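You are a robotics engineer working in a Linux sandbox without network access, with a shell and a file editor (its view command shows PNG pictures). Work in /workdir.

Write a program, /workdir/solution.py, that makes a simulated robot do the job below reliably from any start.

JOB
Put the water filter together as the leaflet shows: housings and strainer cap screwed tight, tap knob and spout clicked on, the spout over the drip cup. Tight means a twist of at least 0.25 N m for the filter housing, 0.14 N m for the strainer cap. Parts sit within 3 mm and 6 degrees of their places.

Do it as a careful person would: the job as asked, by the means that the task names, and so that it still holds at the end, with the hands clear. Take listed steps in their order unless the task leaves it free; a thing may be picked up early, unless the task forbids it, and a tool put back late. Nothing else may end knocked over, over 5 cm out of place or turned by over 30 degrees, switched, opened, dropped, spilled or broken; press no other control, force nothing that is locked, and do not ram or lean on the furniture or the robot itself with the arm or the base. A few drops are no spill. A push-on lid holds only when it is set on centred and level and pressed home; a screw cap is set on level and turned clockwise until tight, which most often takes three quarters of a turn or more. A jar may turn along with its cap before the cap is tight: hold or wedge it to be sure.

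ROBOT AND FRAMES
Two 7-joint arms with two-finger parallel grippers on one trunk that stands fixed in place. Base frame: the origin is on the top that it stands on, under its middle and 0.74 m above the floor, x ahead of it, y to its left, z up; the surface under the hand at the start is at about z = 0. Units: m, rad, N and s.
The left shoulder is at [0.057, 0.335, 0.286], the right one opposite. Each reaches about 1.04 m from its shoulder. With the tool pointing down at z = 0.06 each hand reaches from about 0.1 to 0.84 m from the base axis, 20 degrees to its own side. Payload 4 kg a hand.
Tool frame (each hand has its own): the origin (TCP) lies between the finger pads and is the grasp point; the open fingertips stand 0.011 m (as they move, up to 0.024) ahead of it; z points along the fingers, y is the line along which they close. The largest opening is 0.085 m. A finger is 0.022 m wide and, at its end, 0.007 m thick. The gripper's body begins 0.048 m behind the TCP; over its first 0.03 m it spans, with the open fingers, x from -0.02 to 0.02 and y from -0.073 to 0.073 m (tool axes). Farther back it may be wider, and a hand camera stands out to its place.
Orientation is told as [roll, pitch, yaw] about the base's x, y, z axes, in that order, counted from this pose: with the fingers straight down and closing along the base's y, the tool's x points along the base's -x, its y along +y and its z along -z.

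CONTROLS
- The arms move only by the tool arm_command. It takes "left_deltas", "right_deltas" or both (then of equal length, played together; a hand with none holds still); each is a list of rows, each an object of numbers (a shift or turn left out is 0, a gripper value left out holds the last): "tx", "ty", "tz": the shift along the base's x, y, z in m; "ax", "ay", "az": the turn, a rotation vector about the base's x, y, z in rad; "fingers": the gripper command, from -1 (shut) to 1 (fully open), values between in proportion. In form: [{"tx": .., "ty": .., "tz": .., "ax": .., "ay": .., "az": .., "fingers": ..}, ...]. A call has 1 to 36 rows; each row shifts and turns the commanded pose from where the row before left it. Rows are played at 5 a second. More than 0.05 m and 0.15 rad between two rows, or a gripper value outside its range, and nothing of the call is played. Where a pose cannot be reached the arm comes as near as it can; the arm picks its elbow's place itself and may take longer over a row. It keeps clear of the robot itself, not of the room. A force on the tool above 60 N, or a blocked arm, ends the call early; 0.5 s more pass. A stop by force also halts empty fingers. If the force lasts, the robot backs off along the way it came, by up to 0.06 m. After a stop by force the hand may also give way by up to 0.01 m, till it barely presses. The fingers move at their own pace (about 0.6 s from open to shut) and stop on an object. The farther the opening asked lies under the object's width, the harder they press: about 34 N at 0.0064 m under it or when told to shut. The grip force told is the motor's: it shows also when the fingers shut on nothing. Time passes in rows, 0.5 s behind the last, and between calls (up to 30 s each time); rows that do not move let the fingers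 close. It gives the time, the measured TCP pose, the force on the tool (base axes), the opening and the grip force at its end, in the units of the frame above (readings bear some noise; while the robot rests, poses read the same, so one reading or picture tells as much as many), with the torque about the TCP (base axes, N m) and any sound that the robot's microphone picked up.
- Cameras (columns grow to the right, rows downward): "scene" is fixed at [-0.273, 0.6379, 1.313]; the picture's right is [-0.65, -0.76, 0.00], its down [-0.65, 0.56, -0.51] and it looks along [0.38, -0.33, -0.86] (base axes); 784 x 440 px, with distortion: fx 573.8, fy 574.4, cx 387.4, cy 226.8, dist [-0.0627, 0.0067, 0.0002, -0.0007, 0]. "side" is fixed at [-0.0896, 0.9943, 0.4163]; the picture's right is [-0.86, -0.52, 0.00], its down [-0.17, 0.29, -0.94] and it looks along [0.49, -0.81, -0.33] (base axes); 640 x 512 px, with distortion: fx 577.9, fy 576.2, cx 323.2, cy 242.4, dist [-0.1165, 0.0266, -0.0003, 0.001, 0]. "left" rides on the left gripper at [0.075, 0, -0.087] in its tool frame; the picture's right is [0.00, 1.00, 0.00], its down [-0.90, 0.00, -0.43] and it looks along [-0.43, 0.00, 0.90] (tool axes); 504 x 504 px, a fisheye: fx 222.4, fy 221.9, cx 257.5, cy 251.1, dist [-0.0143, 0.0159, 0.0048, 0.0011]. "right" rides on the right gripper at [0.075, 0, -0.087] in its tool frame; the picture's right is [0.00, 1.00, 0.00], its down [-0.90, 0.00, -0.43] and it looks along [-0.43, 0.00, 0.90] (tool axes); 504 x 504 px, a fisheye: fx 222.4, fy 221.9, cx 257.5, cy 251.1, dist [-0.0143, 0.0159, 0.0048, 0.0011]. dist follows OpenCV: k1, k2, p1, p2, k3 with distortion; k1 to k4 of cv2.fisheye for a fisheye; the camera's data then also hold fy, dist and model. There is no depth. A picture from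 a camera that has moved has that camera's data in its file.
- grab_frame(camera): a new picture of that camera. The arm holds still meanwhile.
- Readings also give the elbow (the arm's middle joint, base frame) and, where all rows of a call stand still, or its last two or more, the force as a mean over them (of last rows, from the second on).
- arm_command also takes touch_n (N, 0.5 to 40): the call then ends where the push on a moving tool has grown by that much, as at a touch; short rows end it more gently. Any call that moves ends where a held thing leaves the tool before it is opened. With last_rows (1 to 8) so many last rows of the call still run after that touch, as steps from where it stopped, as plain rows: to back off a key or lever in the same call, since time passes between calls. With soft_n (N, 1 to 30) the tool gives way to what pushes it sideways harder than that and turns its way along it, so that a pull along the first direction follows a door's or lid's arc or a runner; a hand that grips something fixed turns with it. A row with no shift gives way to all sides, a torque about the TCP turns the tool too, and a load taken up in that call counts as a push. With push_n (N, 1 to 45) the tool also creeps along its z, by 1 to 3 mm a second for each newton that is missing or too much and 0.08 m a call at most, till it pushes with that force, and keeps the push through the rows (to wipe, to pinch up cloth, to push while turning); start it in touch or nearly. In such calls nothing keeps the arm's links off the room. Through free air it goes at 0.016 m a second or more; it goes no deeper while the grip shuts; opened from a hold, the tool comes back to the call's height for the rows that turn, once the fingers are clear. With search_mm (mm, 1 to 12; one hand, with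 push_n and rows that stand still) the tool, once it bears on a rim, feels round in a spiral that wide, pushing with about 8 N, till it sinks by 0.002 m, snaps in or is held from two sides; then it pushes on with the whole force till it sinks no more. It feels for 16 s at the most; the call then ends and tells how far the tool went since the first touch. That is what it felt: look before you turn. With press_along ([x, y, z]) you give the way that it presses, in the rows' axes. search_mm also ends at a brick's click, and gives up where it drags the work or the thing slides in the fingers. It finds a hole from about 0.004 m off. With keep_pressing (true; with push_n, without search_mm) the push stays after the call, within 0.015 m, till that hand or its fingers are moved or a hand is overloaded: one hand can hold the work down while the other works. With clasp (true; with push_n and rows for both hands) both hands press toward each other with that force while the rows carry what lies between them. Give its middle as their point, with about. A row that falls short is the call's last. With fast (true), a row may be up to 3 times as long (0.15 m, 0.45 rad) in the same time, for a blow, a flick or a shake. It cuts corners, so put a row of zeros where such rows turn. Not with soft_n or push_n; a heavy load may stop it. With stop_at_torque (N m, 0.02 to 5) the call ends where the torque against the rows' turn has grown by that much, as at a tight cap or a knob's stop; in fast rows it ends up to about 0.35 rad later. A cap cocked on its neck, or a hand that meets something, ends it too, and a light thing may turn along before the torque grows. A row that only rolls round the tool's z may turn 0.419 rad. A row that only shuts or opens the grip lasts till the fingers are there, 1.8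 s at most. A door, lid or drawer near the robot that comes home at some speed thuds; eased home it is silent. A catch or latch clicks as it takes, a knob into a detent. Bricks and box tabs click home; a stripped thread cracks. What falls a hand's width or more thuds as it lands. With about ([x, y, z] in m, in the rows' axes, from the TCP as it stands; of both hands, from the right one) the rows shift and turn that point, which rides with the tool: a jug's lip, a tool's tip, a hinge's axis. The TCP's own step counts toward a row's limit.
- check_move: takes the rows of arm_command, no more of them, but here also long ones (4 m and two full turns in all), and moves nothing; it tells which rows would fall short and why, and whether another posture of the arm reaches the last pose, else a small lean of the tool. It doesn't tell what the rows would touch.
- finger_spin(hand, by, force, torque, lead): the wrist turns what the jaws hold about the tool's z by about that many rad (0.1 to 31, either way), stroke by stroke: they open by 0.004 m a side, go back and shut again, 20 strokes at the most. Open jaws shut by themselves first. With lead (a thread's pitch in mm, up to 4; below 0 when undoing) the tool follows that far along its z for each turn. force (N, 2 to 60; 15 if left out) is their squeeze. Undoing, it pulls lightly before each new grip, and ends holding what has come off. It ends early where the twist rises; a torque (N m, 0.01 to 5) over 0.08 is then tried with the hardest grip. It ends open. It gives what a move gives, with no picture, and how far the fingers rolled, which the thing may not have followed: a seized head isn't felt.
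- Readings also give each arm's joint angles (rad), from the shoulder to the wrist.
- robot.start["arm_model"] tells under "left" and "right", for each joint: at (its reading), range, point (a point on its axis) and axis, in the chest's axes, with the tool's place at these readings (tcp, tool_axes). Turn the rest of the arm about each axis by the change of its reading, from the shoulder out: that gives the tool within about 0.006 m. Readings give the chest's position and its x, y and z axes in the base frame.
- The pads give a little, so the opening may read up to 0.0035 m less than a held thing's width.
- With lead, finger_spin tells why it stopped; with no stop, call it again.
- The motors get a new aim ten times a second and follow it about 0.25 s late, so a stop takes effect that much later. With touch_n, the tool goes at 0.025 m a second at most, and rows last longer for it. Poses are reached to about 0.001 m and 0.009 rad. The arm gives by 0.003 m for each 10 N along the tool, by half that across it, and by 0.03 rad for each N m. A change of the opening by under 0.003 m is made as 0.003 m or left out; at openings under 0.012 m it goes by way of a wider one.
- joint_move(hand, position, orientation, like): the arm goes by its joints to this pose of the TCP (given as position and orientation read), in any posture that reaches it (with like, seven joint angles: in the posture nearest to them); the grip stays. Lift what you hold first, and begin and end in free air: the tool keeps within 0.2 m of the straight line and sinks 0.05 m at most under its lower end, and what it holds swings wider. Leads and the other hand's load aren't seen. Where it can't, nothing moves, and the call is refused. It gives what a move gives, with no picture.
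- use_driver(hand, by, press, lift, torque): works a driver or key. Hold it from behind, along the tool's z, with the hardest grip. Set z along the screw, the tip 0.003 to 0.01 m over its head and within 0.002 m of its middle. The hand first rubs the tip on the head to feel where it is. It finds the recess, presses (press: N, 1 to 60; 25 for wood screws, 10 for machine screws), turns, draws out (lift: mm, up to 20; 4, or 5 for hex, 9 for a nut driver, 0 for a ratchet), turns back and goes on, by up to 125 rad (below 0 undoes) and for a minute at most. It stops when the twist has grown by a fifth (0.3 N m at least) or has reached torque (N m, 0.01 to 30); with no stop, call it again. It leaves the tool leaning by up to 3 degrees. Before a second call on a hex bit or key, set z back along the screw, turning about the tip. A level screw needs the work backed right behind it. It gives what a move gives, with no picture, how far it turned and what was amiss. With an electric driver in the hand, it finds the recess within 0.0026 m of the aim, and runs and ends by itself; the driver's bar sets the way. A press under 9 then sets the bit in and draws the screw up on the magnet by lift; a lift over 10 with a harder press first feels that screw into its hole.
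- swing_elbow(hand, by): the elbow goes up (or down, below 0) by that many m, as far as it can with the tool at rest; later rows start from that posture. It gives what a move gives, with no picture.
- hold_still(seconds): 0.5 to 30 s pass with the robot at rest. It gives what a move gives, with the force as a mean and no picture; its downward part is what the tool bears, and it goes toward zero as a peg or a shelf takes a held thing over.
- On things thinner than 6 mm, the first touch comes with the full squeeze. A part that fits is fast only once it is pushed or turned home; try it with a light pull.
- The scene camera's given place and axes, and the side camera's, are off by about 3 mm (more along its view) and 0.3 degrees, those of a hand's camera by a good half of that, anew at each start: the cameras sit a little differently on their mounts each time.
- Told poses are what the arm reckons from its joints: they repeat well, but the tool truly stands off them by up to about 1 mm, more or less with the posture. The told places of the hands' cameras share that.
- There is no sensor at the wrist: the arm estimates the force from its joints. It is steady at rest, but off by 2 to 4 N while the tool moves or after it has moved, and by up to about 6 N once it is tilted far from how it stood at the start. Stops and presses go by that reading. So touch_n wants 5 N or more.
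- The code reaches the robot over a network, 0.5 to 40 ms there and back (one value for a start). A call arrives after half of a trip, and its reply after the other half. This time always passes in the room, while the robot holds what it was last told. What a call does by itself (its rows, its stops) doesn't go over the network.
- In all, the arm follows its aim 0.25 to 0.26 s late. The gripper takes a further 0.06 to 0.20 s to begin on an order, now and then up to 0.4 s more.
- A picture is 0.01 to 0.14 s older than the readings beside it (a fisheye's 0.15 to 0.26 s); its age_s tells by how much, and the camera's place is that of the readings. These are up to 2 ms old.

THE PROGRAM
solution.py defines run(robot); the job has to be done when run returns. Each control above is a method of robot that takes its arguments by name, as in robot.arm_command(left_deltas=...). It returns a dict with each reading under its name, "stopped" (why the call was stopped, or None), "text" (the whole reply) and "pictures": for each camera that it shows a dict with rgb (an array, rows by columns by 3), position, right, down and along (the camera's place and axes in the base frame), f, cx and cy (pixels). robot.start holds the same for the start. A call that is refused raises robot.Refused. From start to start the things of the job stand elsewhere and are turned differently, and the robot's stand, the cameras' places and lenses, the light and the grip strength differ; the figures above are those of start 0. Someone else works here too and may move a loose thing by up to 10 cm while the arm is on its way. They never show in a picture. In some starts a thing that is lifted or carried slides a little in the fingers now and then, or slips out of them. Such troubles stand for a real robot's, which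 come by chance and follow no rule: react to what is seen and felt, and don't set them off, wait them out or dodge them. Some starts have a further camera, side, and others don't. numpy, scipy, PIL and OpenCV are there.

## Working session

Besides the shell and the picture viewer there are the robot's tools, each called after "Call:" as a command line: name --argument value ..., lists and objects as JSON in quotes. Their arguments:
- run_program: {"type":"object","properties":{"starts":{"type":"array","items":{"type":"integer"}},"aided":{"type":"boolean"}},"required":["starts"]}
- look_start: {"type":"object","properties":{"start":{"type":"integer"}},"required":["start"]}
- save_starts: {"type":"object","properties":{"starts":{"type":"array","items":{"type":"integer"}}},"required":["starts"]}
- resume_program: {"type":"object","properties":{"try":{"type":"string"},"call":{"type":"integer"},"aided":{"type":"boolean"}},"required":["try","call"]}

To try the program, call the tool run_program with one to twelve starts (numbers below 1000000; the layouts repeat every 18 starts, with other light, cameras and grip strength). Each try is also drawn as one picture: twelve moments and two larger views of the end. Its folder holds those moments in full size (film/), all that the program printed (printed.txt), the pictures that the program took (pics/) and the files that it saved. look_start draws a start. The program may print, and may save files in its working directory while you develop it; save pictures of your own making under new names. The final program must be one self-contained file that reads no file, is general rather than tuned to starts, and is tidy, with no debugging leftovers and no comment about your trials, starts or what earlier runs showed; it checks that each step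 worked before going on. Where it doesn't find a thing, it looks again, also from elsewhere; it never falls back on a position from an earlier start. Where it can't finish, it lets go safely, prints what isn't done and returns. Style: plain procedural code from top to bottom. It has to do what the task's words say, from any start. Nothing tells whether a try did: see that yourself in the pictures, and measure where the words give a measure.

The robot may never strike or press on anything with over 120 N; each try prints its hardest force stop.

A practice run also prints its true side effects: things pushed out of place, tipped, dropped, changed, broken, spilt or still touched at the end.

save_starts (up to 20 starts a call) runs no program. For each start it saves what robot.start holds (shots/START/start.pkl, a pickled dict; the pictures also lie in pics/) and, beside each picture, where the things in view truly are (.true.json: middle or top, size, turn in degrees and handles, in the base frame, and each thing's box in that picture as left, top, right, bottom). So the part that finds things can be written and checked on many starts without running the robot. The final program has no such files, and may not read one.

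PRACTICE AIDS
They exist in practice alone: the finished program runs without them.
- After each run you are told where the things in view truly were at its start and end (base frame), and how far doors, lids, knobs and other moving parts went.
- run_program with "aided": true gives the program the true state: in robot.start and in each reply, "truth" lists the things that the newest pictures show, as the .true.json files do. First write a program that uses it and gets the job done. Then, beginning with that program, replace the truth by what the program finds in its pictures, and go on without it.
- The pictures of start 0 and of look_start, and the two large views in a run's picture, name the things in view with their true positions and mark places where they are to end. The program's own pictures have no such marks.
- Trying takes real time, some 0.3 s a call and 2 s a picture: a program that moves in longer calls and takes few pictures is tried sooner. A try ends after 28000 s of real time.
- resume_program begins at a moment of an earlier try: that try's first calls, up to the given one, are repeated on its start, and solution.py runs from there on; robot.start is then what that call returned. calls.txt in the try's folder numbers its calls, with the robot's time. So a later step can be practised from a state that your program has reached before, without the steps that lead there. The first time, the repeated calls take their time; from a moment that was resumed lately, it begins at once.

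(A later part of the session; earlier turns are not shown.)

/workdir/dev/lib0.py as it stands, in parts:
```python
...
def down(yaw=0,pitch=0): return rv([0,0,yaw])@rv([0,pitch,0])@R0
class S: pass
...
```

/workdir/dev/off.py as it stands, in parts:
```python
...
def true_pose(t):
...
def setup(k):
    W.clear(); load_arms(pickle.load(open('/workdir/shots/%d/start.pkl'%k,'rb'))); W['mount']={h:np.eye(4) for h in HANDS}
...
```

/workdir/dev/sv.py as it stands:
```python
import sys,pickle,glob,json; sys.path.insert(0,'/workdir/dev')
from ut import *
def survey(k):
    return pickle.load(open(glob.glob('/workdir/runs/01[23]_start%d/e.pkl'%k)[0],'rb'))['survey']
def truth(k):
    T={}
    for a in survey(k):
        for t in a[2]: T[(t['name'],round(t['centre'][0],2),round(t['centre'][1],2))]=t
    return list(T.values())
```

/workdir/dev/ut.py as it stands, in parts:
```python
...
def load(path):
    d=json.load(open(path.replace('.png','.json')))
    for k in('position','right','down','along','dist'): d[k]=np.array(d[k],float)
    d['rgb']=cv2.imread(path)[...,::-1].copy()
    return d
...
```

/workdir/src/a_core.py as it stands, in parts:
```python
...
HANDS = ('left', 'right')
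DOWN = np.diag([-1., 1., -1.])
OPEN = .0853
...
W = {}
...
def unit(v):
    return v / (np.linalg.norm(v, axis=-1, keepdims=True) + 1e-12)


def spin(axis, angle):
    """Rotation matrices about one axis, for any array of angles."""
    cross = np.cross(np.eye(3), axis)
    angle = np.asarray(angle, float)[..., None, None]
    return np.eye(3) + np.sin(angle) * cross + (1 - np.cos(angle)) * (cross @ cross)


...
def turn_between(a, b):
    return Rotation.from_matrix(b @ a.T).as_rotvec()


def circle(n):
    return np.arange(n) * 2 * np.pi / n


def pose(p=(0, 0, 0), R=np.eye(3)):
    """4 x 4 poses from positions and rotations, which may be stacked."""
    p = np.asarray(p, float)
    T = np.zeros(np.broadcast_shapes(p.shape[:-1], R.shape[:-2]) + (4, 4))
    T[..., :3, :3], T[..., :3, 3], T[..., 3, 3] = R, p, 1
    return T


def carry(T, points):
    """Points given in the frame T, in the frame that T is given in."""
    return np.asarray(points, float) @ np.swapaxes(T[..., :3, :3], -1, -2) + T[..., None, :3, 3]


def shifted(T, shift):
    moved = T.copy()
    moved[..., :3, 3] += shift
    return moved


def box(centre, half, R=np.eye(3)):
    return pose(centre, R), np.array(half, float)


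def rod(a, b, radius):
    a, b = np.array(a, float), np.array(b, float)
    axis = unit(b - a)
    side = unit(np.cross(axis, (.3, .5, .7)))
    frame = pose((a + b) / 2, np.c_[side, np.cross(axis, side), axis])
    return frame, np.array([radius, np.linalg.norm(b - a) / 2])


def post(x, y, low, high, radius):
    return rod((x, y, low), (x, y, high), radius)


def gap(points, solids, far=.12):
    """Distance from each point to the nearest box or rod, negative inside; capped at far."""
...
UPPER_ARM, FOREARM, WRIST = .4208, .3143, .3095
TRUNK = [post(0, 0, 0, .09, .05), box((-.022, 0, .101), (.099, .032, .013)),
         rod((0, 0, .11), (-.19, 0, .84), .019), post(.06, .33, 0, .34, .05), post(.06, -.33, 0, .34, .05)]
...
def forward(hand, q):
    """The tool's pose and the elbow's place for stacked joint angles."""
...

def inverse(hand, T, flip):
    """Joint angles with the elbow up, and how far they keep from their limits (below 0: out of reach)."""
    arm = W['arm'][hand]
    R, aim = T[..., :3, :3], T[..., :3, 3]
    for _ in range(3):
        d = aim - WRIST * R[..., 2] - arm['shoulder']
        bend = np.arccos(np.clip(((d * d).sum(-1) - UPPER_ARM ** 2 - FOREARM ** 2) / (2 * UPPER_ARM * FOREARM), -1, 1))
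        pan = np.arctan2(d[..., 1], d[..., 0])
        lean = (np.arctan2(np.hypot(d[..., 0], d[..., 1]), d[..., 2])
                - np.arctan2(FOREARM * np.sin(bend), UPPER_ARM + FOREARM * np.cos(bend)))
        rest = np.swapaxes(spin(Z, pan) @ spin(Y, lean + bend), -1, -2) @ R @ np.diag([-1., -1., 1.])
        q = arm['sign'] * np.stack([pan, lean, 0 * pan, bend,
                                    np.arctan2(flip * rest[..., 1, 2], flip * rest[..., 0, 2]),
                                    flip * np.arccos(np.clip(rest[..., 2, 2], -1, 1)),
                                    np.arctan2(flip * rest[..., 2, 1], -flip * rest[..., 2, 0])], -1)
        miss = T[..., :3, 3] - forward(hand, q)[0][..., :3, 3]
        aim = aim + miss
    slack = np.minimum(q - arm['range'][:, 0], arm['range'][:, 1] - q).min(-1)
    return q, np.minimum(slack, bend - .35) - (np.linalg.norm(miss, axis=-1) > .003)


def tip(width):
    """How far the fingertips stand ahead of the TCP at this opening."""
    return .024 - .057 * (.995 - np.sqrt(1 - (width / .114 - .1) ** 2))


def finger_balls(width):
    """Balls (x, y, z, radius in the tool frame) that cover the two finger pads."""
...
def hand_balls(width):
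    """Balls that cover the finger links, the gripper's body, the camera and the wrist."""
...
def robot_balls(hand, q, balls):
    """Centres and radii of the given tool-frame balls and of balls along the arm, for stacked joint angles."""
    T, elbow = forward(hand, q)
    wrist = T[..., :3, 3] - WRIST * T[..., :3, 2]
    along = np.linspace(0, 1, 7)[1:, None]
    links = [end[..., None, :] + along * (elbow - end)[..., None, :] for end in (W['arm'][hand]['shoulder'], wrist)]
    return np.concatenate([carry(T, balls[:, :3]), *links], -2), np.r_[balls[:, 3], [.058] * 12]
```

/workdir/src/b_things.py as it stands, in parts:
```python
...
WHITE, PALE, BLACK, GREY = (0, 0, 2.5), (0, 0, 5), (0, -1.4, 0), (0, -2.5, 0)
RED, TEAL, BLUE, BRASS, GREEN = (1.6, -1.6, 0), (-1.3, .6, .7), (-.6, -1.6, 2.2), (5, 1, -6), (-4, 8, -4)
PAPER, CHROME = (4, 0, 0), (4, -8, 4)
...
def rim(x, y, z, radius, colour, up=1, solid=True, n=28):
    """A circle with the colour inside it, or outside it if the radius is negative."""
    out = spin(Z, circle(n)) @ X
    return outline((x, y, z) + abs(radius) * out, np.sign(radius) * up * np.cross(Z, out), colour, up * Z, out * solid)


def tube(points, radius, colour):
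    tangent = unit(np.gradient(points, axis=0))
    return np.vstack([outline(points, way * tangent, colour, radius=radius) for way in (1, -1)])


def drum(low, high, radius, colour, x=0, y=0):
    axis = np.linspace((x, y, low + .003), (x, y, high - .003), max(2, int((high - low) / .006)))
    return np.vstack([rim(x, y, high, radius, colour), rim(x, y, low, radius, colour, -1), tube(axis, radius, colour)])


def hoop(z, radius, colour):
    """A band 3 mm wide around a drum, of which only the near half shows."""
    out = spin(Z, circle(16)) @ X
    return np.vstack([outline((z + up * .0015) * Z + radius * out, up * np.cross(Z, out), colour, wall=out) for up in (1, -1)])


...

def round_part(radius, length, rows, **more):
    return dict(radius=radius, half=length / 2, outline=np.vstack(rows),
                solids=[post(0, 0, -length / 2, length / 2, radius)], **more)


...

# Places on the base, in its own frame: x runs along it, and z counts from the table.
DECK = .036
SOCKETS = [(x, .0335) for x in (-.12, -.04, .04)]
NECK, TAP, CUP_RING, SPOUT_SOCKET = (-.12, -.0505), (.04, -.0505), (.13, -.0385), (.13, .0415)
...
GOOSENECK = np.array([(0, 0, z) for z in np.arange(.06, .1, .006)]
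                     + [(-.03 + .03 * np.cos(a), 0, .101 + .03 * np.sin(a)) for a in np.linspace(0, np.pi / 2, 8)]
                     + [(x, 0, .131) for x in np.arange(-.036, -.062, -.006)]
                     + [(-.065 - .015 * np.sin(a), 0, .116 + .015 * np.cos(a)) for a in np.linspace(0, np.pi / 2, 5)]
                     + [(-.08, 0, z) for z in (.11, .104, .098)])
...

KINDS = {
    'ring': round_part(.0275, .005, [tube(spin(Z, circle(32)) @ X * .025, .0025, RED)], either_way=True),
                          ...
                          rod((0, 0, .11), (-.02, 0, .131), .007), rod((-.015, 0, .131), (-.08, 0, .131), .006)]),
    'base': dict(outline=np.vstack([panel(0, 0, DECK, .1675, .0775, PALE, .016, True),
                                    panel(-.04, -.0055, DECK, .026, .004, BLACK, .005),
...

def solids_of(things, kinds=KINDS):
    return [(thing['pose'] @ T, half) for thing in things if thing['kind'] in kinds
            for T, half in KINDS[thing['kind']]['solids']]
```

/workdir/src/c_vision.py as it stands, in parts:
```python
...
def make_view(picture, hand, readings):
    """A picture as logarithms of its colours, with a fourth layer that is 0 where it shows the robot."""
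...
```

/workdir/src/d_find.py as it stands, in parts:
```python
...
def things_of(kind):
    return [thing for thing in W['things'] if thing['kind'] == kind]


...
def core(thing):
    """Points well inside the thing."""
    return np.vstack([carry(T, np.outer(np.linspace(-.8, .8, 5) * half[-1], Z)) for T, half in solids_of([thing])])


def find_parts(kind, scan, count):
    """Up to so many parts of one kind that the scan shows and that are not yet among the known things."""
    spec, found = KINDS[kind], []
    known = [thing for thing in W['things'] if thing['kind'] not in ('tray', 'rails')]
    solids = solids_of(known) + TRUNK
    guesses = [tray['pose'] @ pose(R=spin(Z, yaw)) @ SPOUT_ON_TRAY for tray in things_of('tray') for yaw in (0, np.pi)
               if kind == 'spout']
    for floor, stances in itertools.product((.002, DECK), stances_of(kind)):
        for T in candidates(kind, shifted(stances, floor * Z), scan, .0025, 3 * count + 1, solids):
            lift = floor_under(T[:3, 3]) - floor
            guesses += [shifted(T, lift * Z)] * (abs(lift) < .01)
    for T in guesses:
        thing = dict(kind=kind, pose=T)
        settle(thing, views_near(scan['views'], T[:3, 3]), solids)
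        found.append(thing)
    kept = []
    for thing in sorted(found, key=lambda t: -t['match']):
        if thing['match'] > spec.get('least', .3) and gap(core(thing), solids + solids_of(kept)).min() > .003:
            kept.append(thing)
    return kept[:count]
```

```bash
cd /workdir; python3 - <<'EOF'
s=open('src/a_core.py').read()
s=s.replace("def inverse(hand, T, flip):","def inverse(hand, T):")
s=s.replace("""        q = arm['sign'] * np.stack(""","""        flip = np.where(rest[..., 0, 2] < 0, -1, 1)
        q = arm['sign'] * np.stack(""")
s=s.replace('''def box(centre''','''def raised(T, height):
    return shifted(T, np.multiply.outer(height, Z))


def backed(T, distance):
    """Tool poses drawn back along the fingers."""
    return shifted(T, -T[..., :3, 2] * np.asarray(distance)[..., None])


def apart(a, b):
    return np.linalg.norm(a[..., :3, 3] - b[..., :3, 3], axis=-1)


def box(centre''')
open('src/a_core.py','w').write(s)

s=open('src/b_things.py').read()
a=s.index("def round_part("); b=s.index("# Places on the base")
s=s[:a]+'''def round_part(radius, length, rows, sure, **more):
    """sure: from this match on a picture surely shows it. holds: stretches of its axis to grip, with the width there."""
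    half = length / 2
    return dict(dict(radius=radius, half=half, outline=np.vstack(rows), sure=sure, solids=[post(0, 0, -half, half, radius)],
                     holds=[(max(-half, half - .023), half, 2 * radius)], opening=2 * radius + .011), **more)


def cartridge(colour, hole, sure):
    holes = [rim(0, 0, end * .0475, .0065, hole, end, False, 12) for end in (1, -1)]
    return round_part(.017, .095, [drum(-.0475, .0475, .017, colour), *holes], sure, either_way=True)


'''+s[b:]
a=s.index("KINDS = {"); b=s.index("    'base': dict(")
s=s[:a]+'''# A part's own frame stands at its middle, with z up as it is fitted.
KINDS = {
    'ring': round_part(.0275, .005, [tube(spin(Z, circle(32)) @ X * .025, .0025, RED)], .5, either_way=True, opening=.015),
    'sediment cartridge': cartridge(WHITE, BLACK, .55),
    'carbon cartridge': cartridge(BLACK, GREY, .6),
    'mineral cartridge': cartridge(TEAL, BLACK, .45),
    'housing': round_part(.027, .106, [drum(.03, .053, .027, WHITE), drum(-.053, -.035, .027, WHITE),
                                       rim(0, 0, -.053, -.0225, WHITE, -1, False)], .45),
    'strainer': round_part(.0085, .032, [*[hoop(z, .0085, BRASS) for z in (-.013, 0, .013)],
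                                         tube(np.outer((-.013, -.011, -.001, .001, .011, .013), Z), .0085, BRASS)],
                           .35, either_way=True, blurred=drum(-.016, .008, .0085, BRASS)),
    'cap': round_part(.018, .03, [drum(-.015, .015, .018, BLACK)], .6),
    'knob': round_part(.016, .022, [drum(-.011, .011, .016, BLUE)], .5),
    'cup': round_part(.024, .024, [rim(0, 0, .012, radius, WHITE, solid=False) for radius in (.024, -.0205)], .52),
    'spout': dict(outline=np.vstack([tube(GOOSENECK, .005, CHROME), drum(.02, .055, .011, CHROME)[28:],
                                     rim(0, 0, .055, .011, CHROME, solid=False, n=48)]),
                  sure=.4, shiny=True, holds=[(.08, .107, .01), (.02, .052, .022)], opening=.034,
                  solids=[post(0, 0, 0, .056, .0115), post(0, 0, .056, .12, .006), post(-.08, 0, .09, .13, .006),
                          rod((0, 0, .11), (-.02, 0, .131), .007), rod((-.015, 0, .131), (-.08, 0, .131), .006)]),
'''+s[b:]
s=s.replace('''def solids_of(''','''# The leaflet's steps: the part, what it is called, and its pose on the base when it is set on.
STEPS = ([('ring', f'sealing ring {n}', pose((*place, .0385))) for n, place in enumerate(SOCKETS, 1)]
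         + [(f'{name} cartridge', f'{name} cartridge', pose((*place, .0835)))
            for name, place in zip(('sediment', 'carbon', 'mineral'), SOCKETS)]
         + [('housing', f'housing {n}', pose((*place, .103))) for n, place in enumerate(SOCKETS, 1)]
         + [('strainer', 'mesh strainer', pose((*NECK, .052))), ('cap', 'strainer cap', pose((*NECK, .064))),
            ('knob', 'tap knob', pose((*TAP, .051))), ('cup', 'drip cup', pose((*CUP_RING, .048))),
            ('spout', 'spout', pose((*SPOUT_SOCKET, .0375), spin(Z, np.pi / 2)))])

# Pitch of the thread, and the twist that shows that it is tight.
THREADS = {'housing': (.003, .45), 'cap': (.002, .33)}
# How far above its seat a part is let go, where the fingers cannot follow it down.
LET_GO = {'ring': .024, 'strainer': .004}


def solids_of(''')
open('src/b_things.py','w').write(s)
EOF
cat > src/e_move.py <<'EOF'


# ---------------------------------------------------------------- moving

PARK = np.array([0, -.25, 0, 1, 0, 1.9, 0])
# Hands and loads travel at this height or above, well clear of any loose part.
HIGH = .15


def call(control, **arguments):
    """Works one of the robot's controls, keeps its readings and tells whether it ran to its end."""
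    W['now'] = getattr(W['robot'], control)(**arguments)
    return not W['now']['stopped']


def other(hand):
    return HANDS[hand == 'left']


def joints(hand):
    return np.array(W['now'][hand + '_joint angles'])


def width(hand):
    return W['now'][hand + '_gripper_width']


def tool(hand):
    R = Rotation.from_euler('xyz', W['now'][hand + '_orientation']).as_matrix()
    return pose(W['now'][hand + '_position'], R @ DOWN)


def play(hand, rows, **options):
    return all(call('arm_command', **{hand + '_deltas': rows[i:i + 36]}, **options) for i in range(0, len(rows), 36))


def fingers(opening):
    return [{'fingers': float(np.clip(2 * opening / OPEN - 1, -1, 1))}]


def rows_of(shift, twist, step):
    count = max(1, int(np.ceil(np.linalg.norm(shift) / step)), int(np.ceil(np.linalg.norm(twist) / .141)))
    return [dict(zip(('tx', 'ty', 'tz', 'ax', 'ay', 'az'), (np.r_[shift, twist] / count).tolist()))] * count


def line(hand, T, step=.03, **options):
    here = tool(hand)
    return play(hand, rows_of(T[:3, 3] - here[:3, 3], turn_between(here[:3, :3], T[:3, :3]), step), **options)


def feel(hand, T, step=.005, force=7, near=.002):
    """Goes straight toward the pose until something is touched, and gives how far it stays short."""
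    left = apart(tool(hand), T)
    for _ in range(4):
        arrived = line(hand, T, step, touch_n=force)
        before, left = left, apart(tool(hand), T)
        if arrived or left < near or before - left < .001:
            break
    return left


def arm_solids(hand, q):
    T, elbow = forward(hand, q)
    wrist = backed(T, WRIST)[:3, 3]
    return [rod(W['arm'][hand]['shoulder'], elbow, .065), rod(elbow, wrist, .06), rod(wrist, backed(T, -.025)[:3, 3], .1)]


def room(without=None):
    """All that stands still: the trunk, the things, the table, and walls to its right and ahead of it."""
    (_, right), (front, left) = W['table']
    return (TRUNK + solids_of([thing for thing in W['things'] if thing is not without])
            + [box((0, 0, -.5), (2, 2, .5)), box((0, right - .5, 0), (2, .5, 2)), box((front + .5, 0, 0), (.5, 2, 2)),
               box((0, left + .53, 0), (2, .5, .1))])


def clearance(hand, q, balls, solids):
    centres, radii = robot_balls(hand, q, balls)
    return gap(centres, solids, .085) - radii


def load_balls():
    """Balls, in the tool frame, that cover the part in the hand."""
    held = [dict(kind=thing['kind'], pose=thing['held']) for thing in W['things'] if 'held' in thing]
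    return [np.c_[carry(T, np.outer(np.linspace(-1, 1, 6) * max(half[1] - half[0] / 2, 0), Z)), [half[0]] * 6]
            for T, half in solids_of(held)]


def route(hand, goal):
    """The quickest clear way to these joint angles, as a list of joint angles, or None."""
    start, shoulder = joints(hand), W['arm'][hand]['shoulder']
    balls = np.vstack([finger_balls(max(width(hand), 0)), hand_balls(max(width(hand), 0)), *load_balls()])
    tallest = .115 if things_of('leaflet') else .28
    solids = (room(next((thing for thing in W['things'] if 'held' in thing), None))
              + arm_solids(other(hand), joints(other(hand))) + [box((0, 0, 0), (2, 2, tallest))])
    ends = np.array([start, goal])
    end_poses, end_room = forward(hand, ends)[0], clearance(hand, ends, balls, solids).min(1)
    stops = []
    for q, T in zip(ends, end_poses):
        out = (backed(T, WRIST)[:3, 3] - shoulder) * (1, 1, 0)
        lifts = [up * Z + pull * (.42 * unit(out) - out) for up, pull in ((.07, 0), (.16, 0), (.12, .6), (.26, 1))]
        above, slack = inverse(hand, shifted(np.array([T] * len(lifts)), np.array(lifts)))
        above[:, 6] = q[6]
        stops.append([None, *above[slack > .03]])
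    hubs = [None] + [np.r_[pan, lean, 0, 1.5, 0, 1.64 - lean, (start[6] + goal[6]) / 2]
                     for pan, lean in itertools.product((start[0], (start[0] + goal[0]) / 2, goal[0], 0), (.2, -.1))]
    ways = [[q for q in (start, a, hub, b, goal) if q is not None] for a, hub, b in itertools.product(stops[0], hubs, stops[1])]
    known, best, least = {}, None, .012
    for way in sorted(ways, key=lambda way: (np.abs(np.diff(way, axis=0)).max(1) + .3).sum()):
        lack = 0
        for a, b in zip(way, way[1:]):
            key = a.tobytes(), b.tobytes()
            if key not in known and lack < least:
                q = np.linspace(a, b, 4 + int(np.abs(b - a)[:6].max() / .04 + abs(b - a)[6] / .15))
                wanted = (end_room - .3 * np.abs(end_room) + .2 * apart(forward(hand, q)[0][:, None], end_poses)).min(1)
                known[key] = (np.minimum(wanted, .02) - clearance(hand, q, balls, solids).min(1)).max()
            lack = max(lack, known.get(key, 0))
        if lack <= 0:
            return way[1:]
        if lack < least:
            best, least = way[1:], lack
    return best


def swing(hand, goal):
    """Goes by the joints, in pieces so short that the tool neither sinks nor strays on them."""
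    for pieces in range(1, 8):
        q = np.linspace(joints(hand), goal, 8 * pieces + 1)
        path = forward(hand, q)[0]
        parts = np.array([path[i:i + 9, :3, 3] for i in range(0, 8 * pieces, 8)])
        if ((parts[:, ::8, 2].min(1) - parts[:, :, 2].min(1)).max() < .03
                and np.linalg.norm(parts[:, 4] - parts[:, ::8].mean(1), axis=1).max() < .12):
            break
    try:
        return all(call('joint_move', hand=hand, position=T[:3, 3].tolist(), like=like.tolist(),
                        orientation=Rotation.from_matrix(T[:3, :3] @ DOWN).as_euler('xyz').tolist())
                   for T, like in zip(path[8::8], q[8::8]))
    except W['robot'].Refused:
        return False


def travel_by_joints(hand, goal):
    if np.abs(goal - joints(hand)).max() < .08 and apart(forward(hand, goal)[0], tool(hand)) < .002:
        return True
    way = route(hand, goal)
    return way is not None and all(swing(hand, q) for q in way)


def park(hand):
    return np.abs(joints(hand) - PARK).max() < .2 or travel_by_joints(hand, PARK)


def travel(hand, T):
    """Brings the tool to a pose high over the table, with the other arm out of the way."""
    goal, slack = inverse(hand, T)
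    return slack > 0 and park(other(hand)) and travel_by_joints(hand, goal)


def look(hand):
    call('hold_still', seconds=.5)
    return make_view(W['robot'].grab_frame(camera=hand)['pictures'][hand], hand, W['now'])
EOF
cat > src/g_plan.py <<'EOF'


# ---------------------------------------------------------------- choosing grips

def grips_of(kind):
    """The ways to hold a part: tool poses in its frame, the width between the pads, and how poor each hold is."""
    spec, grips = KINDS[kind], []
    if kind == 'ring':
        for side, roll, pitch, depth in itertools.product((1, -1), np.arange(-3, 4) * .14, (0, .14, -.14), (.003, .0018)):
            T = backed(pose((0, side * .025, 0), spin(X, roll) @ spin(Y, pitch) @ DOWN), tip(.006) - depth)
            grips.append((T, .007, 2 * abs(roll) + 4 * abs(pitch) + 1.2 * (depth < .002)))
    else:
        balls = np.vstack([finger_balls(spec['opening']), hand_balls(spec['opening'])])
        tilts = np.radians([0, 12, -12, 24, -24, 35, -35, 45, -45, 55, -55])
        for (low, high, across), tilt, below, depth in itertools.product(spec['holds'], tilts, (.003, .008, .013), (.005, .011)):
            for yaw in [0] if kind != 'spout' else circle(2 if across < .015 else 4):
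                T = backed(pose((high - below) * Z, spin(Z, yaw) @ spin(Y, tilt) @ DOWN), tip(across) - depth)
                x, _, z = carry(np.linalg.inv(T), np.outer(np.arange(low + .0005, high, .001), Z)).T
                contact = .001 * ((np.abs(x) < .0105) & (z < tip(across) - .0005)).sum()
                if contact > .006 and (gap(carry(T, balls[:, :3]), spec['solids']) > balls[:, 3]).all():
                    grips.append((T, across, 2 * max(0, 1 - contact / .018) + .5 * (kind == 'spout') * (yaw < 3 or across > .015)))
        if kind in ('housing', 'cap', 'knob', 'cup'):
            grips += [(pose(R=spin(X, np.pi)) @ T, across, poor) for T, across, poor in grips if T[2, 2] > -.85]
    return [np.array(column) for column in zip(*grips)]


def turns_of(kind, count=36):
    """The turns that leave a part looking the same."""
    turns = pose(R=spin(Z, circle(1 if kind == 'spout' else count)))
    return np.vstack([turns, pose(R=spin(X, np.pi)) @ turns]) if 'either_way' in KINDS[kind] else turns


def stand_off(T):
    """How far the tool backs along its fingers to come to the height of travel."""
    return np.maximum(.06, (HIGH - T[..., 2, 3]) / np.maximum(-T[..., 2, 2], .4) + .024)


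def lift_of(kind, T):
    """How far a part at this pose is raised to come to the height of travel."""
    ends = [S[2, 3] - abs(S[2, 2]) * half[1] - np.hypot(*S[2, :2]) * half[0] for S, half in solids_of([dict(kind=kind, pose=T)])]
    return max(.04, HIGH - min(ends))


def rate(hand, thing, tools, lift):
    """How awkward it is to grip or let go of the part with the tool at each of these poses; inf where it cannot be done."""
    spec, flat = KINDS[thing['kind']], tools.reshape(-1, 4, 4)
    shut = .006 if thing['kind'] == 'ring' else spec['holds'][0][2]
    pads = np.vstack([finger_balls(spec['opening']), finger_balls(shut)[:4], finger_balls(shut)[13:17]])
    balls = np.vstack([pads, hand_balls(spec['opening'])])
    solids = room(thing) + arm_solids(other(hand), PARK)
    index = np.flatnonzero(flat[:, 2, 2] < -.5)
    T = flat[index]
    path = np.array([T, backed(T, .02), backed(T, .05), backed(T, stand_off(T)), raised(T, .3 * lift), raised(T, lift)])
    q, slack = inverse(hand, path)
    good = (slack.min(0) > .04) & (np.abs(q - q[0])[..., 4:].max((0, 2)) < 1)
    tight = np.ones((2, len(T)))
    for step in q:
        room_left = clearance(hand, step[good], balls, solids)
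        tight[:, good] = np.minimum(tight[:, good], [room_left[:, :len(pads)].min(1), room_left[:, len(pads):].min(1)])
        good &= (tight[0] > (.0003 if thing['kind'] == 'ring' else .0015)) & (tight[1] > .004)
    cost = .8 * np.arccos(np.clip(-T[:, 2, 2], -1, 1)) + .06 * np.abs(q[0, :, 6])
    for weight, amount, enough in ((1.2, tight[0], .006), (1.5, tight[1], .02), (1, slack.min(0), .3), (.7, np.abs(q[..., 5]).min(0), .45)):
        cost += weight * np.maximum(0, 1 - amount / enough)
    for failed_hand, failed in W['failed']:
        cost += 2 * ((failed_hand == hand) & (apart(T, failed) < .03) & ((T[:, :3, :3] * failed[:3, :3]).sum((1, 2)) > 2.8))
    costs = np.full(len(flat), np.inf)
    costs[index[good]] = cost[good]
    return costs.reshape(tools.shape[:-2])


def rate_site(hand, thing, T, grips):
    """For each grip, the cost and the tool's pose at the best turn of the part, when it is at T."""
    tools = (T @ turns_of(thing['kind']))[None] @ grips[:, None]
    costs = rate(hand, thing, tools, lift_of(thing['kind'], T))
    return costs.min(1), tools[np.arange(len(grips)), costs.argmin(1)]


def free_spots(thing, count):
    """Poses on the bare table at which a part can be put down on its way, the best first."""
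    spec = KINDS[thing['kind']]
    x, y = np.meshgrid(np.arange(.12, W['table'][1, 0] - .1, .02), np.arange(W['table'][0, 1] + .15, W['table'][1, 1] - .07, .02))
    places = np.stack([x, y, np.full_like(x, .005)], -1).reshape(-1, 3)
    around = gap(places, TRUNK + solids_of([t for t in W['things'] if t is not thing]), .075)
    reach = np.array([np.linalg.norm((places - W['arm'][hand]['shoulder'])[:, :2], axis=1) for hand in HANDS])
    merit = np.where(around > spec.get('radius', .1) + .015, around, -9) - .3 * np.maximum(0, np.abs(reach - .46) - .18).sum(0)
    merit -= .02 * np.abs(reach - .46).sum(0)
    spots = []
    while len(spots) < count and merit.max() > -1:
        place = places[merit.argmax()]
        merit[np.linalg.norm(places - place, axis=1) < .09] = -9
        if thing['pose'][2, 2] < -.7 and 'either_way' not in spec:
            spots += [pose((*place[:2], spec['radius']), spin(Z, yaw) @ spin(Y, np.pi / 2)) for yaw in circle(4)]
        else:
            spots.append(pose((*place[:2], spec['half'])))
    return spots


def plan_move(thing, goal):
    """The hand, its pose and the width for picking the part up, and the spot to put it down on first, if it needs one."""
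    grips, widths, poor = grips_of(thing['kind'])
    poor = {hand: poor + .25 * (hand != W['hand']) for hand in HANDS}
    picks = {hand: rate_site(hand, thing, thing['pose'], grips) for hand in HANDS}
    ends = {hand: rate_site(hand, thing, raised(goal, LET_GO.get(thing['kind'], 0)), grips)[0] for hand in HANDS}
    options = [(poor[hand] + picks[hand][0] + ends[hand], hand, None) for hand in HANDS]
    if min(cost.min() for cost, _, _ in options) > 4.5 and thing['kind'] != 'spout':
        for spot in free_spots(thing, 5):
            there = {hand: rate_site(hand, thing, spot, grips)[0] for hand in HANDS}
            onward = min((poor[hand] + there[hand] + ends[hand]).min() for hand in HANDS) if spot[2, 2] > .5 else 3
            options += [(poor[hand] + picks[hand][0] + there[hand] + onward + .5, hand, spot) for hand in HANDS]
    cost, hand, spot = min(options, key=lambda option: option[0].min())
    best = cost.argmin()
    return (hand, picks[hand][1][best], widths[best], spot) if np.isfinite(cost[best]) else None
EOF
cat > dev/t9.py <<'EOF'
exec(open('/workdir/dev/off.py').read())
np.set_printoptions(precision=2,suppress=True,linewidth=200)
def world(k):
    setup(k); _,_,W['table']=pickle.load(open('/tmp/big%d.pkl'%k,'rb')); W['things']=[true_pose(t) for t in truth(k)]; W['failed']=[]; W['hand']='left'
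    # thin out duplicates
    T=[]
    for t in W['things']:
        if not any(u['kind']==t['kind'] and apart(u['pose'],t['pose'])<.02 for u in T): T.append(t)
    W['things']=T
    for kind in ('tray','leaflet'):
        if len(things_of(kind))<1+(kind=='tray'):
            W['things']=[t for t in W['things'] if t['kind']!=kind]+[t for t in pickle.load(open('/tmp/big%d.pkl'%k,'rb'))[0] if t['kind']==kind]
    for r in things_of('ring'):
        r['pose'][2,3]=.0145
        tr=min(things_of('tray'),key=lambda t:apart(t['pose'],r['pose'])); W['things'].append(dict(kind='rails',pose=pose((*r['pose'][:2,3],0),tr['pose'][:3,:3])))
if __name__=='__main__':
  for k in [int(a) for a in sys.argv[1:]] or range(18):
    world(k); base=things_of('base')[0]; s='#%d'%k; t0=time.time()
    for kind,name,seat in STEPS:
        thing=[t for t in things_of(kind) if 'seat' not in t][0]; goal=base['pose']@seat
        for n in range(3):
            p=plan_move(thing,goal)
            if p is None: s+=' %s:NONE'%kind[:3]; break
            hand,T,w,spot=p; W['hand']=hand
            c=rate(hand,thing,T,lift_of(kind,thing['pose']))
            s+=' %s:%s%.0f/%.1f'%(kind[:3],hand[0],np.degrees(np.arccos(-T[2,2])),c)
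            if spot is None: break
            s+='>'; thing['pose']=spot
        thing['pose']=goal; thing['seat']=seat
    print(s,'%.0fs'%(time.time()-t0))
EOF
python3 - <<'EOF'
s=open('/workdir/src/d_find.py').read()
s=s.replace("3 * count + 1","4 * count + 1").replace("spec.get('least', .3)","share * spec['sure']").replace("def find_parts(kind, scan, count):","def find_parts(kind, scan, count, share):")
open('/workdir/src/d_find.py','w').write(s)
EOF
python3 dev/t9.py 0 12
```

```text
#0 rin:NONE rin:NONE rin:NONE sed:NONE car:NONE min:NONE hou:NONE hou:NONE hou:NONE str:NONE cap:NONE kno:NONE cup:NONE spo:NONE 21s
#12 rin:NONE rin:NONE rin:NONE sed:NONE car:NONE min:NONE hou:NONE hou:NONE hou:NONE str:NONE cap:NONE kno:NONE cup:NONE spo:NONE 19s
```

```bash
cd /workdir; python3 - <<'EOF'
s=open('src/a_core.py').read()
s=s.replace("""    along = np.linspace(0, 1, 7)[1:, None]
    links = [end[..., None, :] + along * (elbow - end)[..., None, :] for end in (W['arm'][hand]['shoulder'], wrist)]
""","""    links = [end[..., None, :] + np.linspace(first, 1, 6)[:, None] * (elbow - end)[..., None, :]
             for end, first in ((W['arm'][hand]['shoulder'], .36), (wrist, .16))]
""")
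open('src/a_core.py','w').write(s)
EOF
python3 dev/t9.py 0 1 2 3 4 5 6 7 8 > /tmp/o1.txt & python3 dev/t9.py 9 10 11 12 13 14 15 16 17 > /tmp/o2.txt; wait; cat /tmp/o1.txt /tmp/o2.txt
```

```text
#0 rin:r24/1.5 rin:r8/1.3 rin:l8/1.3 sed:l0/0.0 car:r0/0.0 min:l0/0.0 hou:NONE hou:NONE hou:NONE str:l0/0.0 cap:r12/0.3 kno:r24/0.7 cup:r0/0.1 spo:r2/0.0 17s
#1 rin:l18/1.4 rin:r8/1.3 rin:l8/1.3 sed:l12/0.2 car:r12/0.3 min:l12/0.2 hou:l35/1.4 hou:l36/0.7 hou:NONE str:NONE cap:r12/0.2 kno:r12/0.3 cup:r0/0.1 spo:r2/0.0 14s
#2 rin:r8/1.3 rin:r8/1.3 rin:l16/1.0 sed:l0/0.0 car:r12/0.2 min:l12/0.2 hou:NONE hou:NONE hou:r36/0.7 str:r0/0.0 cap:l12/0.2 kno:l24/0.6 cup:r12/0.2 spo:r2/0.1 14s
#3 rin:r8/1.3 rin:r8/1.3 rin:l16/1.0 sed:l0/0.0 car:l0/0.0 min:l0/0.0 hou:l35/0.5 hou:NONE hou:r36/1.0 str:r0/0.0 cap:r12/0.2 kno:r35/1.0 cup:r12/0.3 spo:r2/0.1 12s
#4 rin:r8/1.3 rin:r8/1.3 rin:r16/1.5 sed:r0/0.0 car:r0/0.0 min:r0/0.2 hou:NONE hou:NONE hou:NONE str:l0/0.0 cap:l12/0.2 kno:l35/1.0 cup:r12/0.2 spo:r2/0.1 14s
#5 rin:r8/1.3 rin:r8/1.3 rin:r16/1.3 sed:r0/0.0 car:l24/0.4 min:l0/0.7 hou:NONE hou:l46/0.7 hou:NONE str:l0/0.0 cap:l12/0.2 kno:r12/0.4 cup:l0/0.0 spo:r2/0.1 13s
#6 rin:r8/1.7 rin:r8/1.3 rin:l16/1.0 sed:l0/0.3 car:r12/0.2 min:l0/0.0 hou:NONE hou:r36/0.8 hou:r35/1.7 str:r0/0.0 cap:r12/0.5 kno:r12/0.2 cup:r12/0.2 spo:r14/0.2 12s
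#7 rin:r8/1.3 rin:r8/1.3 rin:l8/1.3 sed:l12/0.2 car:l24/0.3 min:l0/0.0 hou:NONE hou:NONE hou:NONE str:l0/0.0 cap:l12/0.2 kno:l24/0.6 cup:r0/0.5 spo:r2/0.0 16s
#8 rin:r8/1.3 rin:r8/1.3 rin:l8/1.3 sed:l0/0.2 car:r0/0.0 min:l0/0.0 hou:r36/0.6 hou:NONE hou:NONE str:r0/0.0 cap:r12/0.2 kno:r12/0.2 cup:l12/0.7 spo:r2/0.0 13s
#9 rin:r8/1.3 rin:r8/1.3 rin:l16/1.3 sed:l12/0.2 car:l12/0.2 min:l0/0.0 hou:r40/0.9 hou:NONE hou:NONE str:r0/0.0 cap:r24/0.4 kno:r12/0.5 cup:r12/0.4 spo:r2/0.1 15s
#10 rin:r8/1.3 rin:r8/1.3 rin:r16/1.4 sed:r0/0.0 car:r12/0.4 min:l0/0.0 hou:l36/0.5 hou:l36/0.5 hou:NONE str:r12/0.2 cap:l12/0.2 kno:r12/0.3 cup:r12/0.2 spo:r14/0.3 13s
#11 rin:r8/1.3 rin:r8/1.3 rin:l16/1.0 sed:l0/0.2 car:r0/0.0 min:r0/0.0 hou:NONE hou:r48/2.9 hou:r35/1.3 str:r0/0.0 cap:l12/0.3 kno:l35/1.0 cup:r24/0.3 spo:r2/0.1 12s
#12 rin:r8/1.3 rin:r8/1.3 rin:r16/1.3 sed:r0/0.0 car:r0/0.0 min:r0/0.0 hou:l35/0.6 hou:NONE hou:r45/0.6 str:r0/0.0 cap:r12/0.5 kno:r35/1.0 cup:r12/0.2 spo:r2/0.1 12s
#13 rin:r8/1.3 rin:r8/1.3 rin:l24/1.2 sed:l0/0.0 car:r0/0.1 min:r0/0.0 hou:NONE hou:r36/0.7 hou:r40/0.8 str:r0/0.0 cap:r12/0.2 kno:r12/0.2 cup:r24/0.4 spo:r2/0.1 12s
#14 rin:l16/1.7 rin:l16/1.0 rin:r16/1.1 sed:l24/0.3 car:r45/0.6 min:l12/0.2 hou:l40/0.7 hou:l36/0.5 hou:NONE str:r12/0.2 cap:r12/0.3 kno:r12/0.2 cup:r0/0.2 spo:r2/0.1 11s
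#15 rin:r8/1.3 rin:r8/1.3 rin:l16/1.0 sed:l0/0.0 car:r0/0.1 min:l0/0.0 hou:l40/0.9 hou:l0/0.0 hou:r0/0.0 str:l0/0.1 cap:r24/0.6 kno:l35/1.0 cup:r35/0.6 spo:r2/0.1 10s
#16 rin:r8/1.3 rin:r8/1.3 rin:l16/1.0 sed:l0/0.1 car:r0/0.0 min:r12/0.3 hou:NONE hou:r36/0.6 hou:NONE str:l0/0.0 cap:l12/0.3 kno:l35/1.0 cup:r12/0.2 spo:r2/0.1 14s
#17 rin:l16/1.7 rin:l16/1.0 rin:l16/1.7 sed:l12/0.2 car:r24/0.3 min:r12/0.4 hou:l35/1.0 hou:r46/0.8 hou:NONE str:l12/0.2 cap:l12/0.4 kno:r35/1.0 cup:r45/0.7 spo:r2/0.1 11s
```

```bash
cd /workdir; cat > dev/t10.py <<'EOF'
__name__='x'; exec(open('/workdir/dev/t9.py').read())
for k in (0,7):
    world(k); base=things_of('base')[0]; grips,widths,poor=grips_of('housing')
    print(len(grips),sorted(set(np.round(np.degrees(np.arccos(-grips[:,2,2])),0).tolist())))
    for thing,(kind,name,seat) in zip(things_of('housing'),STEPS[6:9]):
        goal=base['pose']@seat
        print(thing['pose'][:3,3],thing['pose'][:3,2],[(h,rate_site(h,thing,thing['pose'],grips)[0][:len(grips)*2//3].min().round(2),rate_site(h,thing,goal,grips)[0].min().round(2)) for h in HANDS])
        print([s[:3,3] for s in free_spots(thing,5)],[rate_site(h,thing,free_spots(thing,5)[0],grips)[0].min() for h in HANDS])
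EOF
python3 dev/t10.py
```

```text
102 [0.0, 12.0, 24.0, 35.0, 45.0, 55.0, 125.0, 135.0, 145.0]
[0.59 0.38 0.03] [ 0.83 -0.56  0.  ] [('left', np.float64(inf), np.float64(0.0)), ('right', np.float64(inf), np.float64(0.02))]
[array([ 0.2 , -0.06,  0.05]), array([0.18, 0.04, 0.05]), array([0.44, 0.2 , 0.05]), array([0.46, 0.06, 0.05]), array([ 0.12, -0.12,  0.05])] [np.float64(0.00033111248656599203), np.float64(0.06259092086861877)]
[0.14 0.48 0.03] [-0.36 -0.93  0.  ] [('left', np.float64(inf), np.float64(0.0)), ('right', np.float64(inf), np.float64(0.0))]
[array([ 0.2 , -0.06,  0.05]), array([0.18, 0.04, 0.05]), array([0.44, 0.2 , 0.05]), array([0.46, 0.06, 0.05]), array([ 0.12, -0.12,  0.05])] [np.float64(0.00033111248656599203), np.float64(0.06259092086861877)]
[ 0.38 -0.45  0.03] [ 0.84 -0.54  0.  ] [('left', np.float64(inf), np.float64(0.0)), ('right', np.float64(inf), np.float64(0.0))]
[array([ 0.2 , -0.06,  0.05]), array([0.18, 0.04, 0.05]), array([0.44, 0.2 , 0.05]), array([0.46, 0.06, 0.05]), array([ 0.12, -0.12,  0.05])] [np.float64(0.00033111248656599203), np.float64(0.06259092086861877)]
102 [0.0, 12.0, 24.0, 35.0, 45.0, 55.0, 125.0, 135.0, 145.0]
[0.08 0.15 0.03] [0.44 0.9  0.  ] [('left', np.float64(inf), np.float64(0.0)), ('right', np.float64(inf), np.float64(0.05))]
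[array([0.12, 0.06, 0.05]), array([ 0.12, -0.04,  0.05]), array([ 0.44, -0.06,  0.05]), array([ 0.44, -0.16,  0.05]), array([ 0.12, -0.14,  0.05])] [np.float64(0.18259931151860662), np.float64(0.000947509676942145)]
[0.41 0.26 0.03] [1.   0.03 0.  ] [('left', np.float64(inf), np.float64(0.0)), ('right', np.float64(inf), np.float64(0.0))]
[array([ 0.12, -0.04,  0.05]), array([0.14, 0.06, 0.05]), array([ 0.44, -0.06,  0.05]), array([ 0.44, -0.16,  0.05]), array([ 0.12, -0.14,  0.05])] [np.float64(0.000708993926117682), np.float64(0.16590828210846362)]
[ 0.33 -0.3   0.03] [-0.21 -0.98  0.  ] [('left', np.float64(inf), np.float64(0.0)), ('right', np.float64(inf), np.float64(0.0))]
[array([ 0.12, -0.04,  0.05]), array([0.14, 0.06, 0.05]), array([ 0.44, -0.06,  0.05]), array([ 0.44, -0.16,  0.05]), array([ 0.12, -0.14,  0.05])] [np.float64(0.000708993926117682), np.float64(0.16590828210846362)]
```

```bash
cd /workdir; python3 - <<'EOF'
s=open('src/g_plan.py').read()
a=s.index("def stand_off("); b=s.index("def lift_of(")
s=s[:a]+'''def over(T):
    """The pose at the height of travel from which the tool comes to T: down first, then along its fingers."""
    near = backed(T, NEAR)
    return raised(near, np.maximum(0, HIGH - backed(near, -.024)[..., 2, 3]))


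'''+s[b:]
s=s.replace("backed(T, .05), backed(T, stand_off(T)), raised","backed(T, NEAR), over(T), raised")
s=s.replace("tilts = np.radians([0, 12, -12, 24, -24, 35, -35, 45, -45, 55, -55])","tilts = np.radians([0] + [way * tilt for tilt in (10, 20, 30, 38, 46, 55, 72, 90) for way in (1, -1)])")
s=s.replace("for T, across, poor in grips if T[2, 2] > -.85]","for T, across, poor in grips if -.9 < T[2, 2] < -.1]")
a=s.index("def free_spots("); b=s.index("def plan_move(")
s=s[:a]+'''def free_spots(thing, lying, count):
    """Poses on the bare table in which a part can be put down on its way."""
    spec = KINDS[thing['kind']]
    x, y = np.meshgrid(np.arange(.12, W['table'][1, 0] - .1, .02), np.arange(W['table'][0, 1] + .15, W['table'][1, 1] - .07, .02))
    places = np.stack([x, y, np.full_like(x, .005)], -1).reshape(-1, 3)
    solids = TRUNK + solids_of([t for t in W['things'] if t is not thing])
    reach = np.abs([np.linalg.norm((places - W['arm'][hand]['shoulder'])[:, :2], axis=1) - .46 for hand in HANDS])
    merit = gap(places, solids, .08) - (.2 * np.maximum(0, reach - .18) + .02 * reach).sum(0)
    stances = pose(spec['radius'] * Z, spin(Z, circle(6)) @ spin(Y, np.pi / 2)) if lying else [pose(spec['half'] * Z)]
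    spots = []
    for _ in range(count):
        place = places[merit.argmax()] * (1, 1, 0)
        merit[np.linalg.norm(places - place, axis=1) < .1] = -9
        spots += [shifted(stance, place) for stance in stances]
    return [T for T in spots if gap(core(dict(thing, pose=T)) * (1, 1, 0) + .005 * Z, solids).min() > spec['radius'] + .02]


'''+s[b:]
a=s.index("    if min(cost.min() for"); b=s.index("    cost, hand, spot = min(")
s=s[:a]+'''    for lying in {'spout': (), 'ring': (False,)}.get(thing['kind'], (False, True)):
        if min(cost.min() for cost, _, _ in options) < 4.5 + 2.5 * lying:
            break
        for spot in free_spots(thing, lying, 3 if lying else 5):
            there = {hand: rate_site(hand, thing, spot, grips)[0] for hand in HANDS}
            onward = min((poor[hand] + there[hand] + ends[hand]).min() for hand in HANDS)
            options += [(poor[hand] + picks[hand][0] + there[hand] + onward + .5, hand, spot) for hand in HANDS]
'''+s[b:]
open('src/g_plan.py','w').write(s)
s=open('src/e_move.py').read()
s=s.replace("HIGH = .15\n","HIGH = .15\n# The last look at a part is taken from this far back along the fingers.\nNEAR = .05\n")
open('src/e_move.py','w').write(s)
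EOF
python3 dev/t9.py 0 1 2 3 4 5 6 7 8 > /tmp/o1.txt & python3 dev/t9.py 9 10 11 12 13 14 15 16 17 > /tmp/o2.txt; wait; cat /tmp/o1.txt /tmp/o2.txt | sed 's/rin:.*min:[^ ]*//'
```

```text
#0  hou:l0/0.2> hou:l36/0.7 hou:l27/0.5> hou:l36/0.7 hou:r36/0.5 str:l0/0.0 cap:r10/0.2 kno:r20/0.4 cup:r0/0.1 spo:r2/0.0 21s
#1  hou:l35/1.4 hou:l45/0.7 hou:l10/0.2> hou:l36/0.6 str:NONE cap:r10/0.2 kno:r10/0.3 cup:r0/0.1 spo:r2/0.0 20s
#2  hou:l0/0.1> hou:l44/0.6 hou:l36/1.0 hou:r36/0.7 str:r0/0.0 cap:l10/0.2 kno:l20/0.5 cup:r10/0.1 spo:r2/0.1 16s
#3  hou:l35/0.5 hou:l35/0.5 hou:r36/0.5 str:r0/0.0 cap:r10/0.1 kno:r20/0.4 cup:r10/0.4 spo:r2/0.1 12s
#4  hou:r10/0.2> hou:r36/0.6 hou:r0/0.1> hou:r36/0.6 hou:r18/0.3> hou:l36/1.3 str:l0/0.0 cap:l10/0.2 kno:l46/1.2 cup:r10/0.2 spo:r2/0.1 25s
#5  hou:l10/0.2> hou:r40/0.7 hou:r52/0.7 hou:r10/0.3> hou:r36/0.7 str:l0/0.0 cap:l10/0.2 kno:l46/1.3 cup:l0/0.0 spo:r2/0.1 22s
#6  hou:l10/0.3> hou:l36/0.7 hou:r35/0.7 hou:r36/0.7 str:r0/0.0 cap:r20/0.3 kno:r10/0.1 cup:r10/0.2 spo:r12/0.2 17s
#7  hou:r10/0.2> hou:r36/1.1 hou:l36/0.7 hou:l18/0.4> hou:r36/1.1 str:l0/0.0 cap:l10/0.1 kno:l20/0.4 cup:r0/0.5 spo:r2/0.0 20s
#8  hou:r36/0.6 hou:l36/0.6 hou:r18/0.3> hou:l36/0.6 str:r0/0.0 cap:r10/0.3 kno:r10/0.1 cup:l20/0.3 spo:r2/0.0 15s
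#9  hou:r40/0.9 hou:r40/0.9 hou:r0/0.0> hou:r36/0.5 str:r0/0.0 cap:r20/0.5 kno:r10/0.6 cup:r20/0.3 spo:r2/0.1 18s
#10  hou:l36/0.5 hou:l36/0.5 hou:r36/1.5 str:r10/0.1 cap:l10/0.2 kno:r10/0.3 cup:r10/0.2 spo:r12/0.2 13s
#11  hou:l0/0.2> hou:r36/0.5 hou:r47/2.1 hou:r35/1.3 str:r0/0.0 cap:r20/0.3 kno:r38/1.1 cup:r20/0.4 spo:r2/0.1 17s
#12  hou:l44/0.8 hou:l18/0.3> hou:r40/0.7 hou:r44/0.6 str:r0/0.0 cap:r20/0.3 kno:r38/1.1 cup:r10/0.1 spo:r2/0.1 16s
#13  hou:l0/0.0> hou:l45/0.6 hou:l35/0.6 hou:r40/0.8 str:r0/0.0 cap:r10/0.2 kno:r10/0.2 cup:r20/0.3 spo:r2/0.1 16s
#14  hou:l40/0.7 hou:l36/0.5 hou:r18/0.4> hou:l36/0.5 str:r10/0.1 cap:r20/0.4 kno:r10/0.2 cup:r0/0.2 spo:r2/0.1 15s
#15  hou:l40/0.9 hou:l0/0.0 hou:r0/0.0 str:l0/0.1 cap:r20/0.3 kno:l30/1.0 cup:r38/0.6 spo:r2/0.1 13s
#16  hou:l10/0.2> hou:l36/0.7 hou:l45/0.7 hou:r0/0.1> hou:r35/0.6 str:l0/0.0 cap:l10/0.2 kno:l30/1.0 cup:r10/0.2 spo:r2/0.1 20s
#17  hou:l35/1.0 hou:r45/0.8 hou:r0/0.1> hou:r36/0.8 str:l10/0.2 cap:l20/0.3 kno:r20/0.9 cup:r38/0.8 spo:r2/0.1 14s
```

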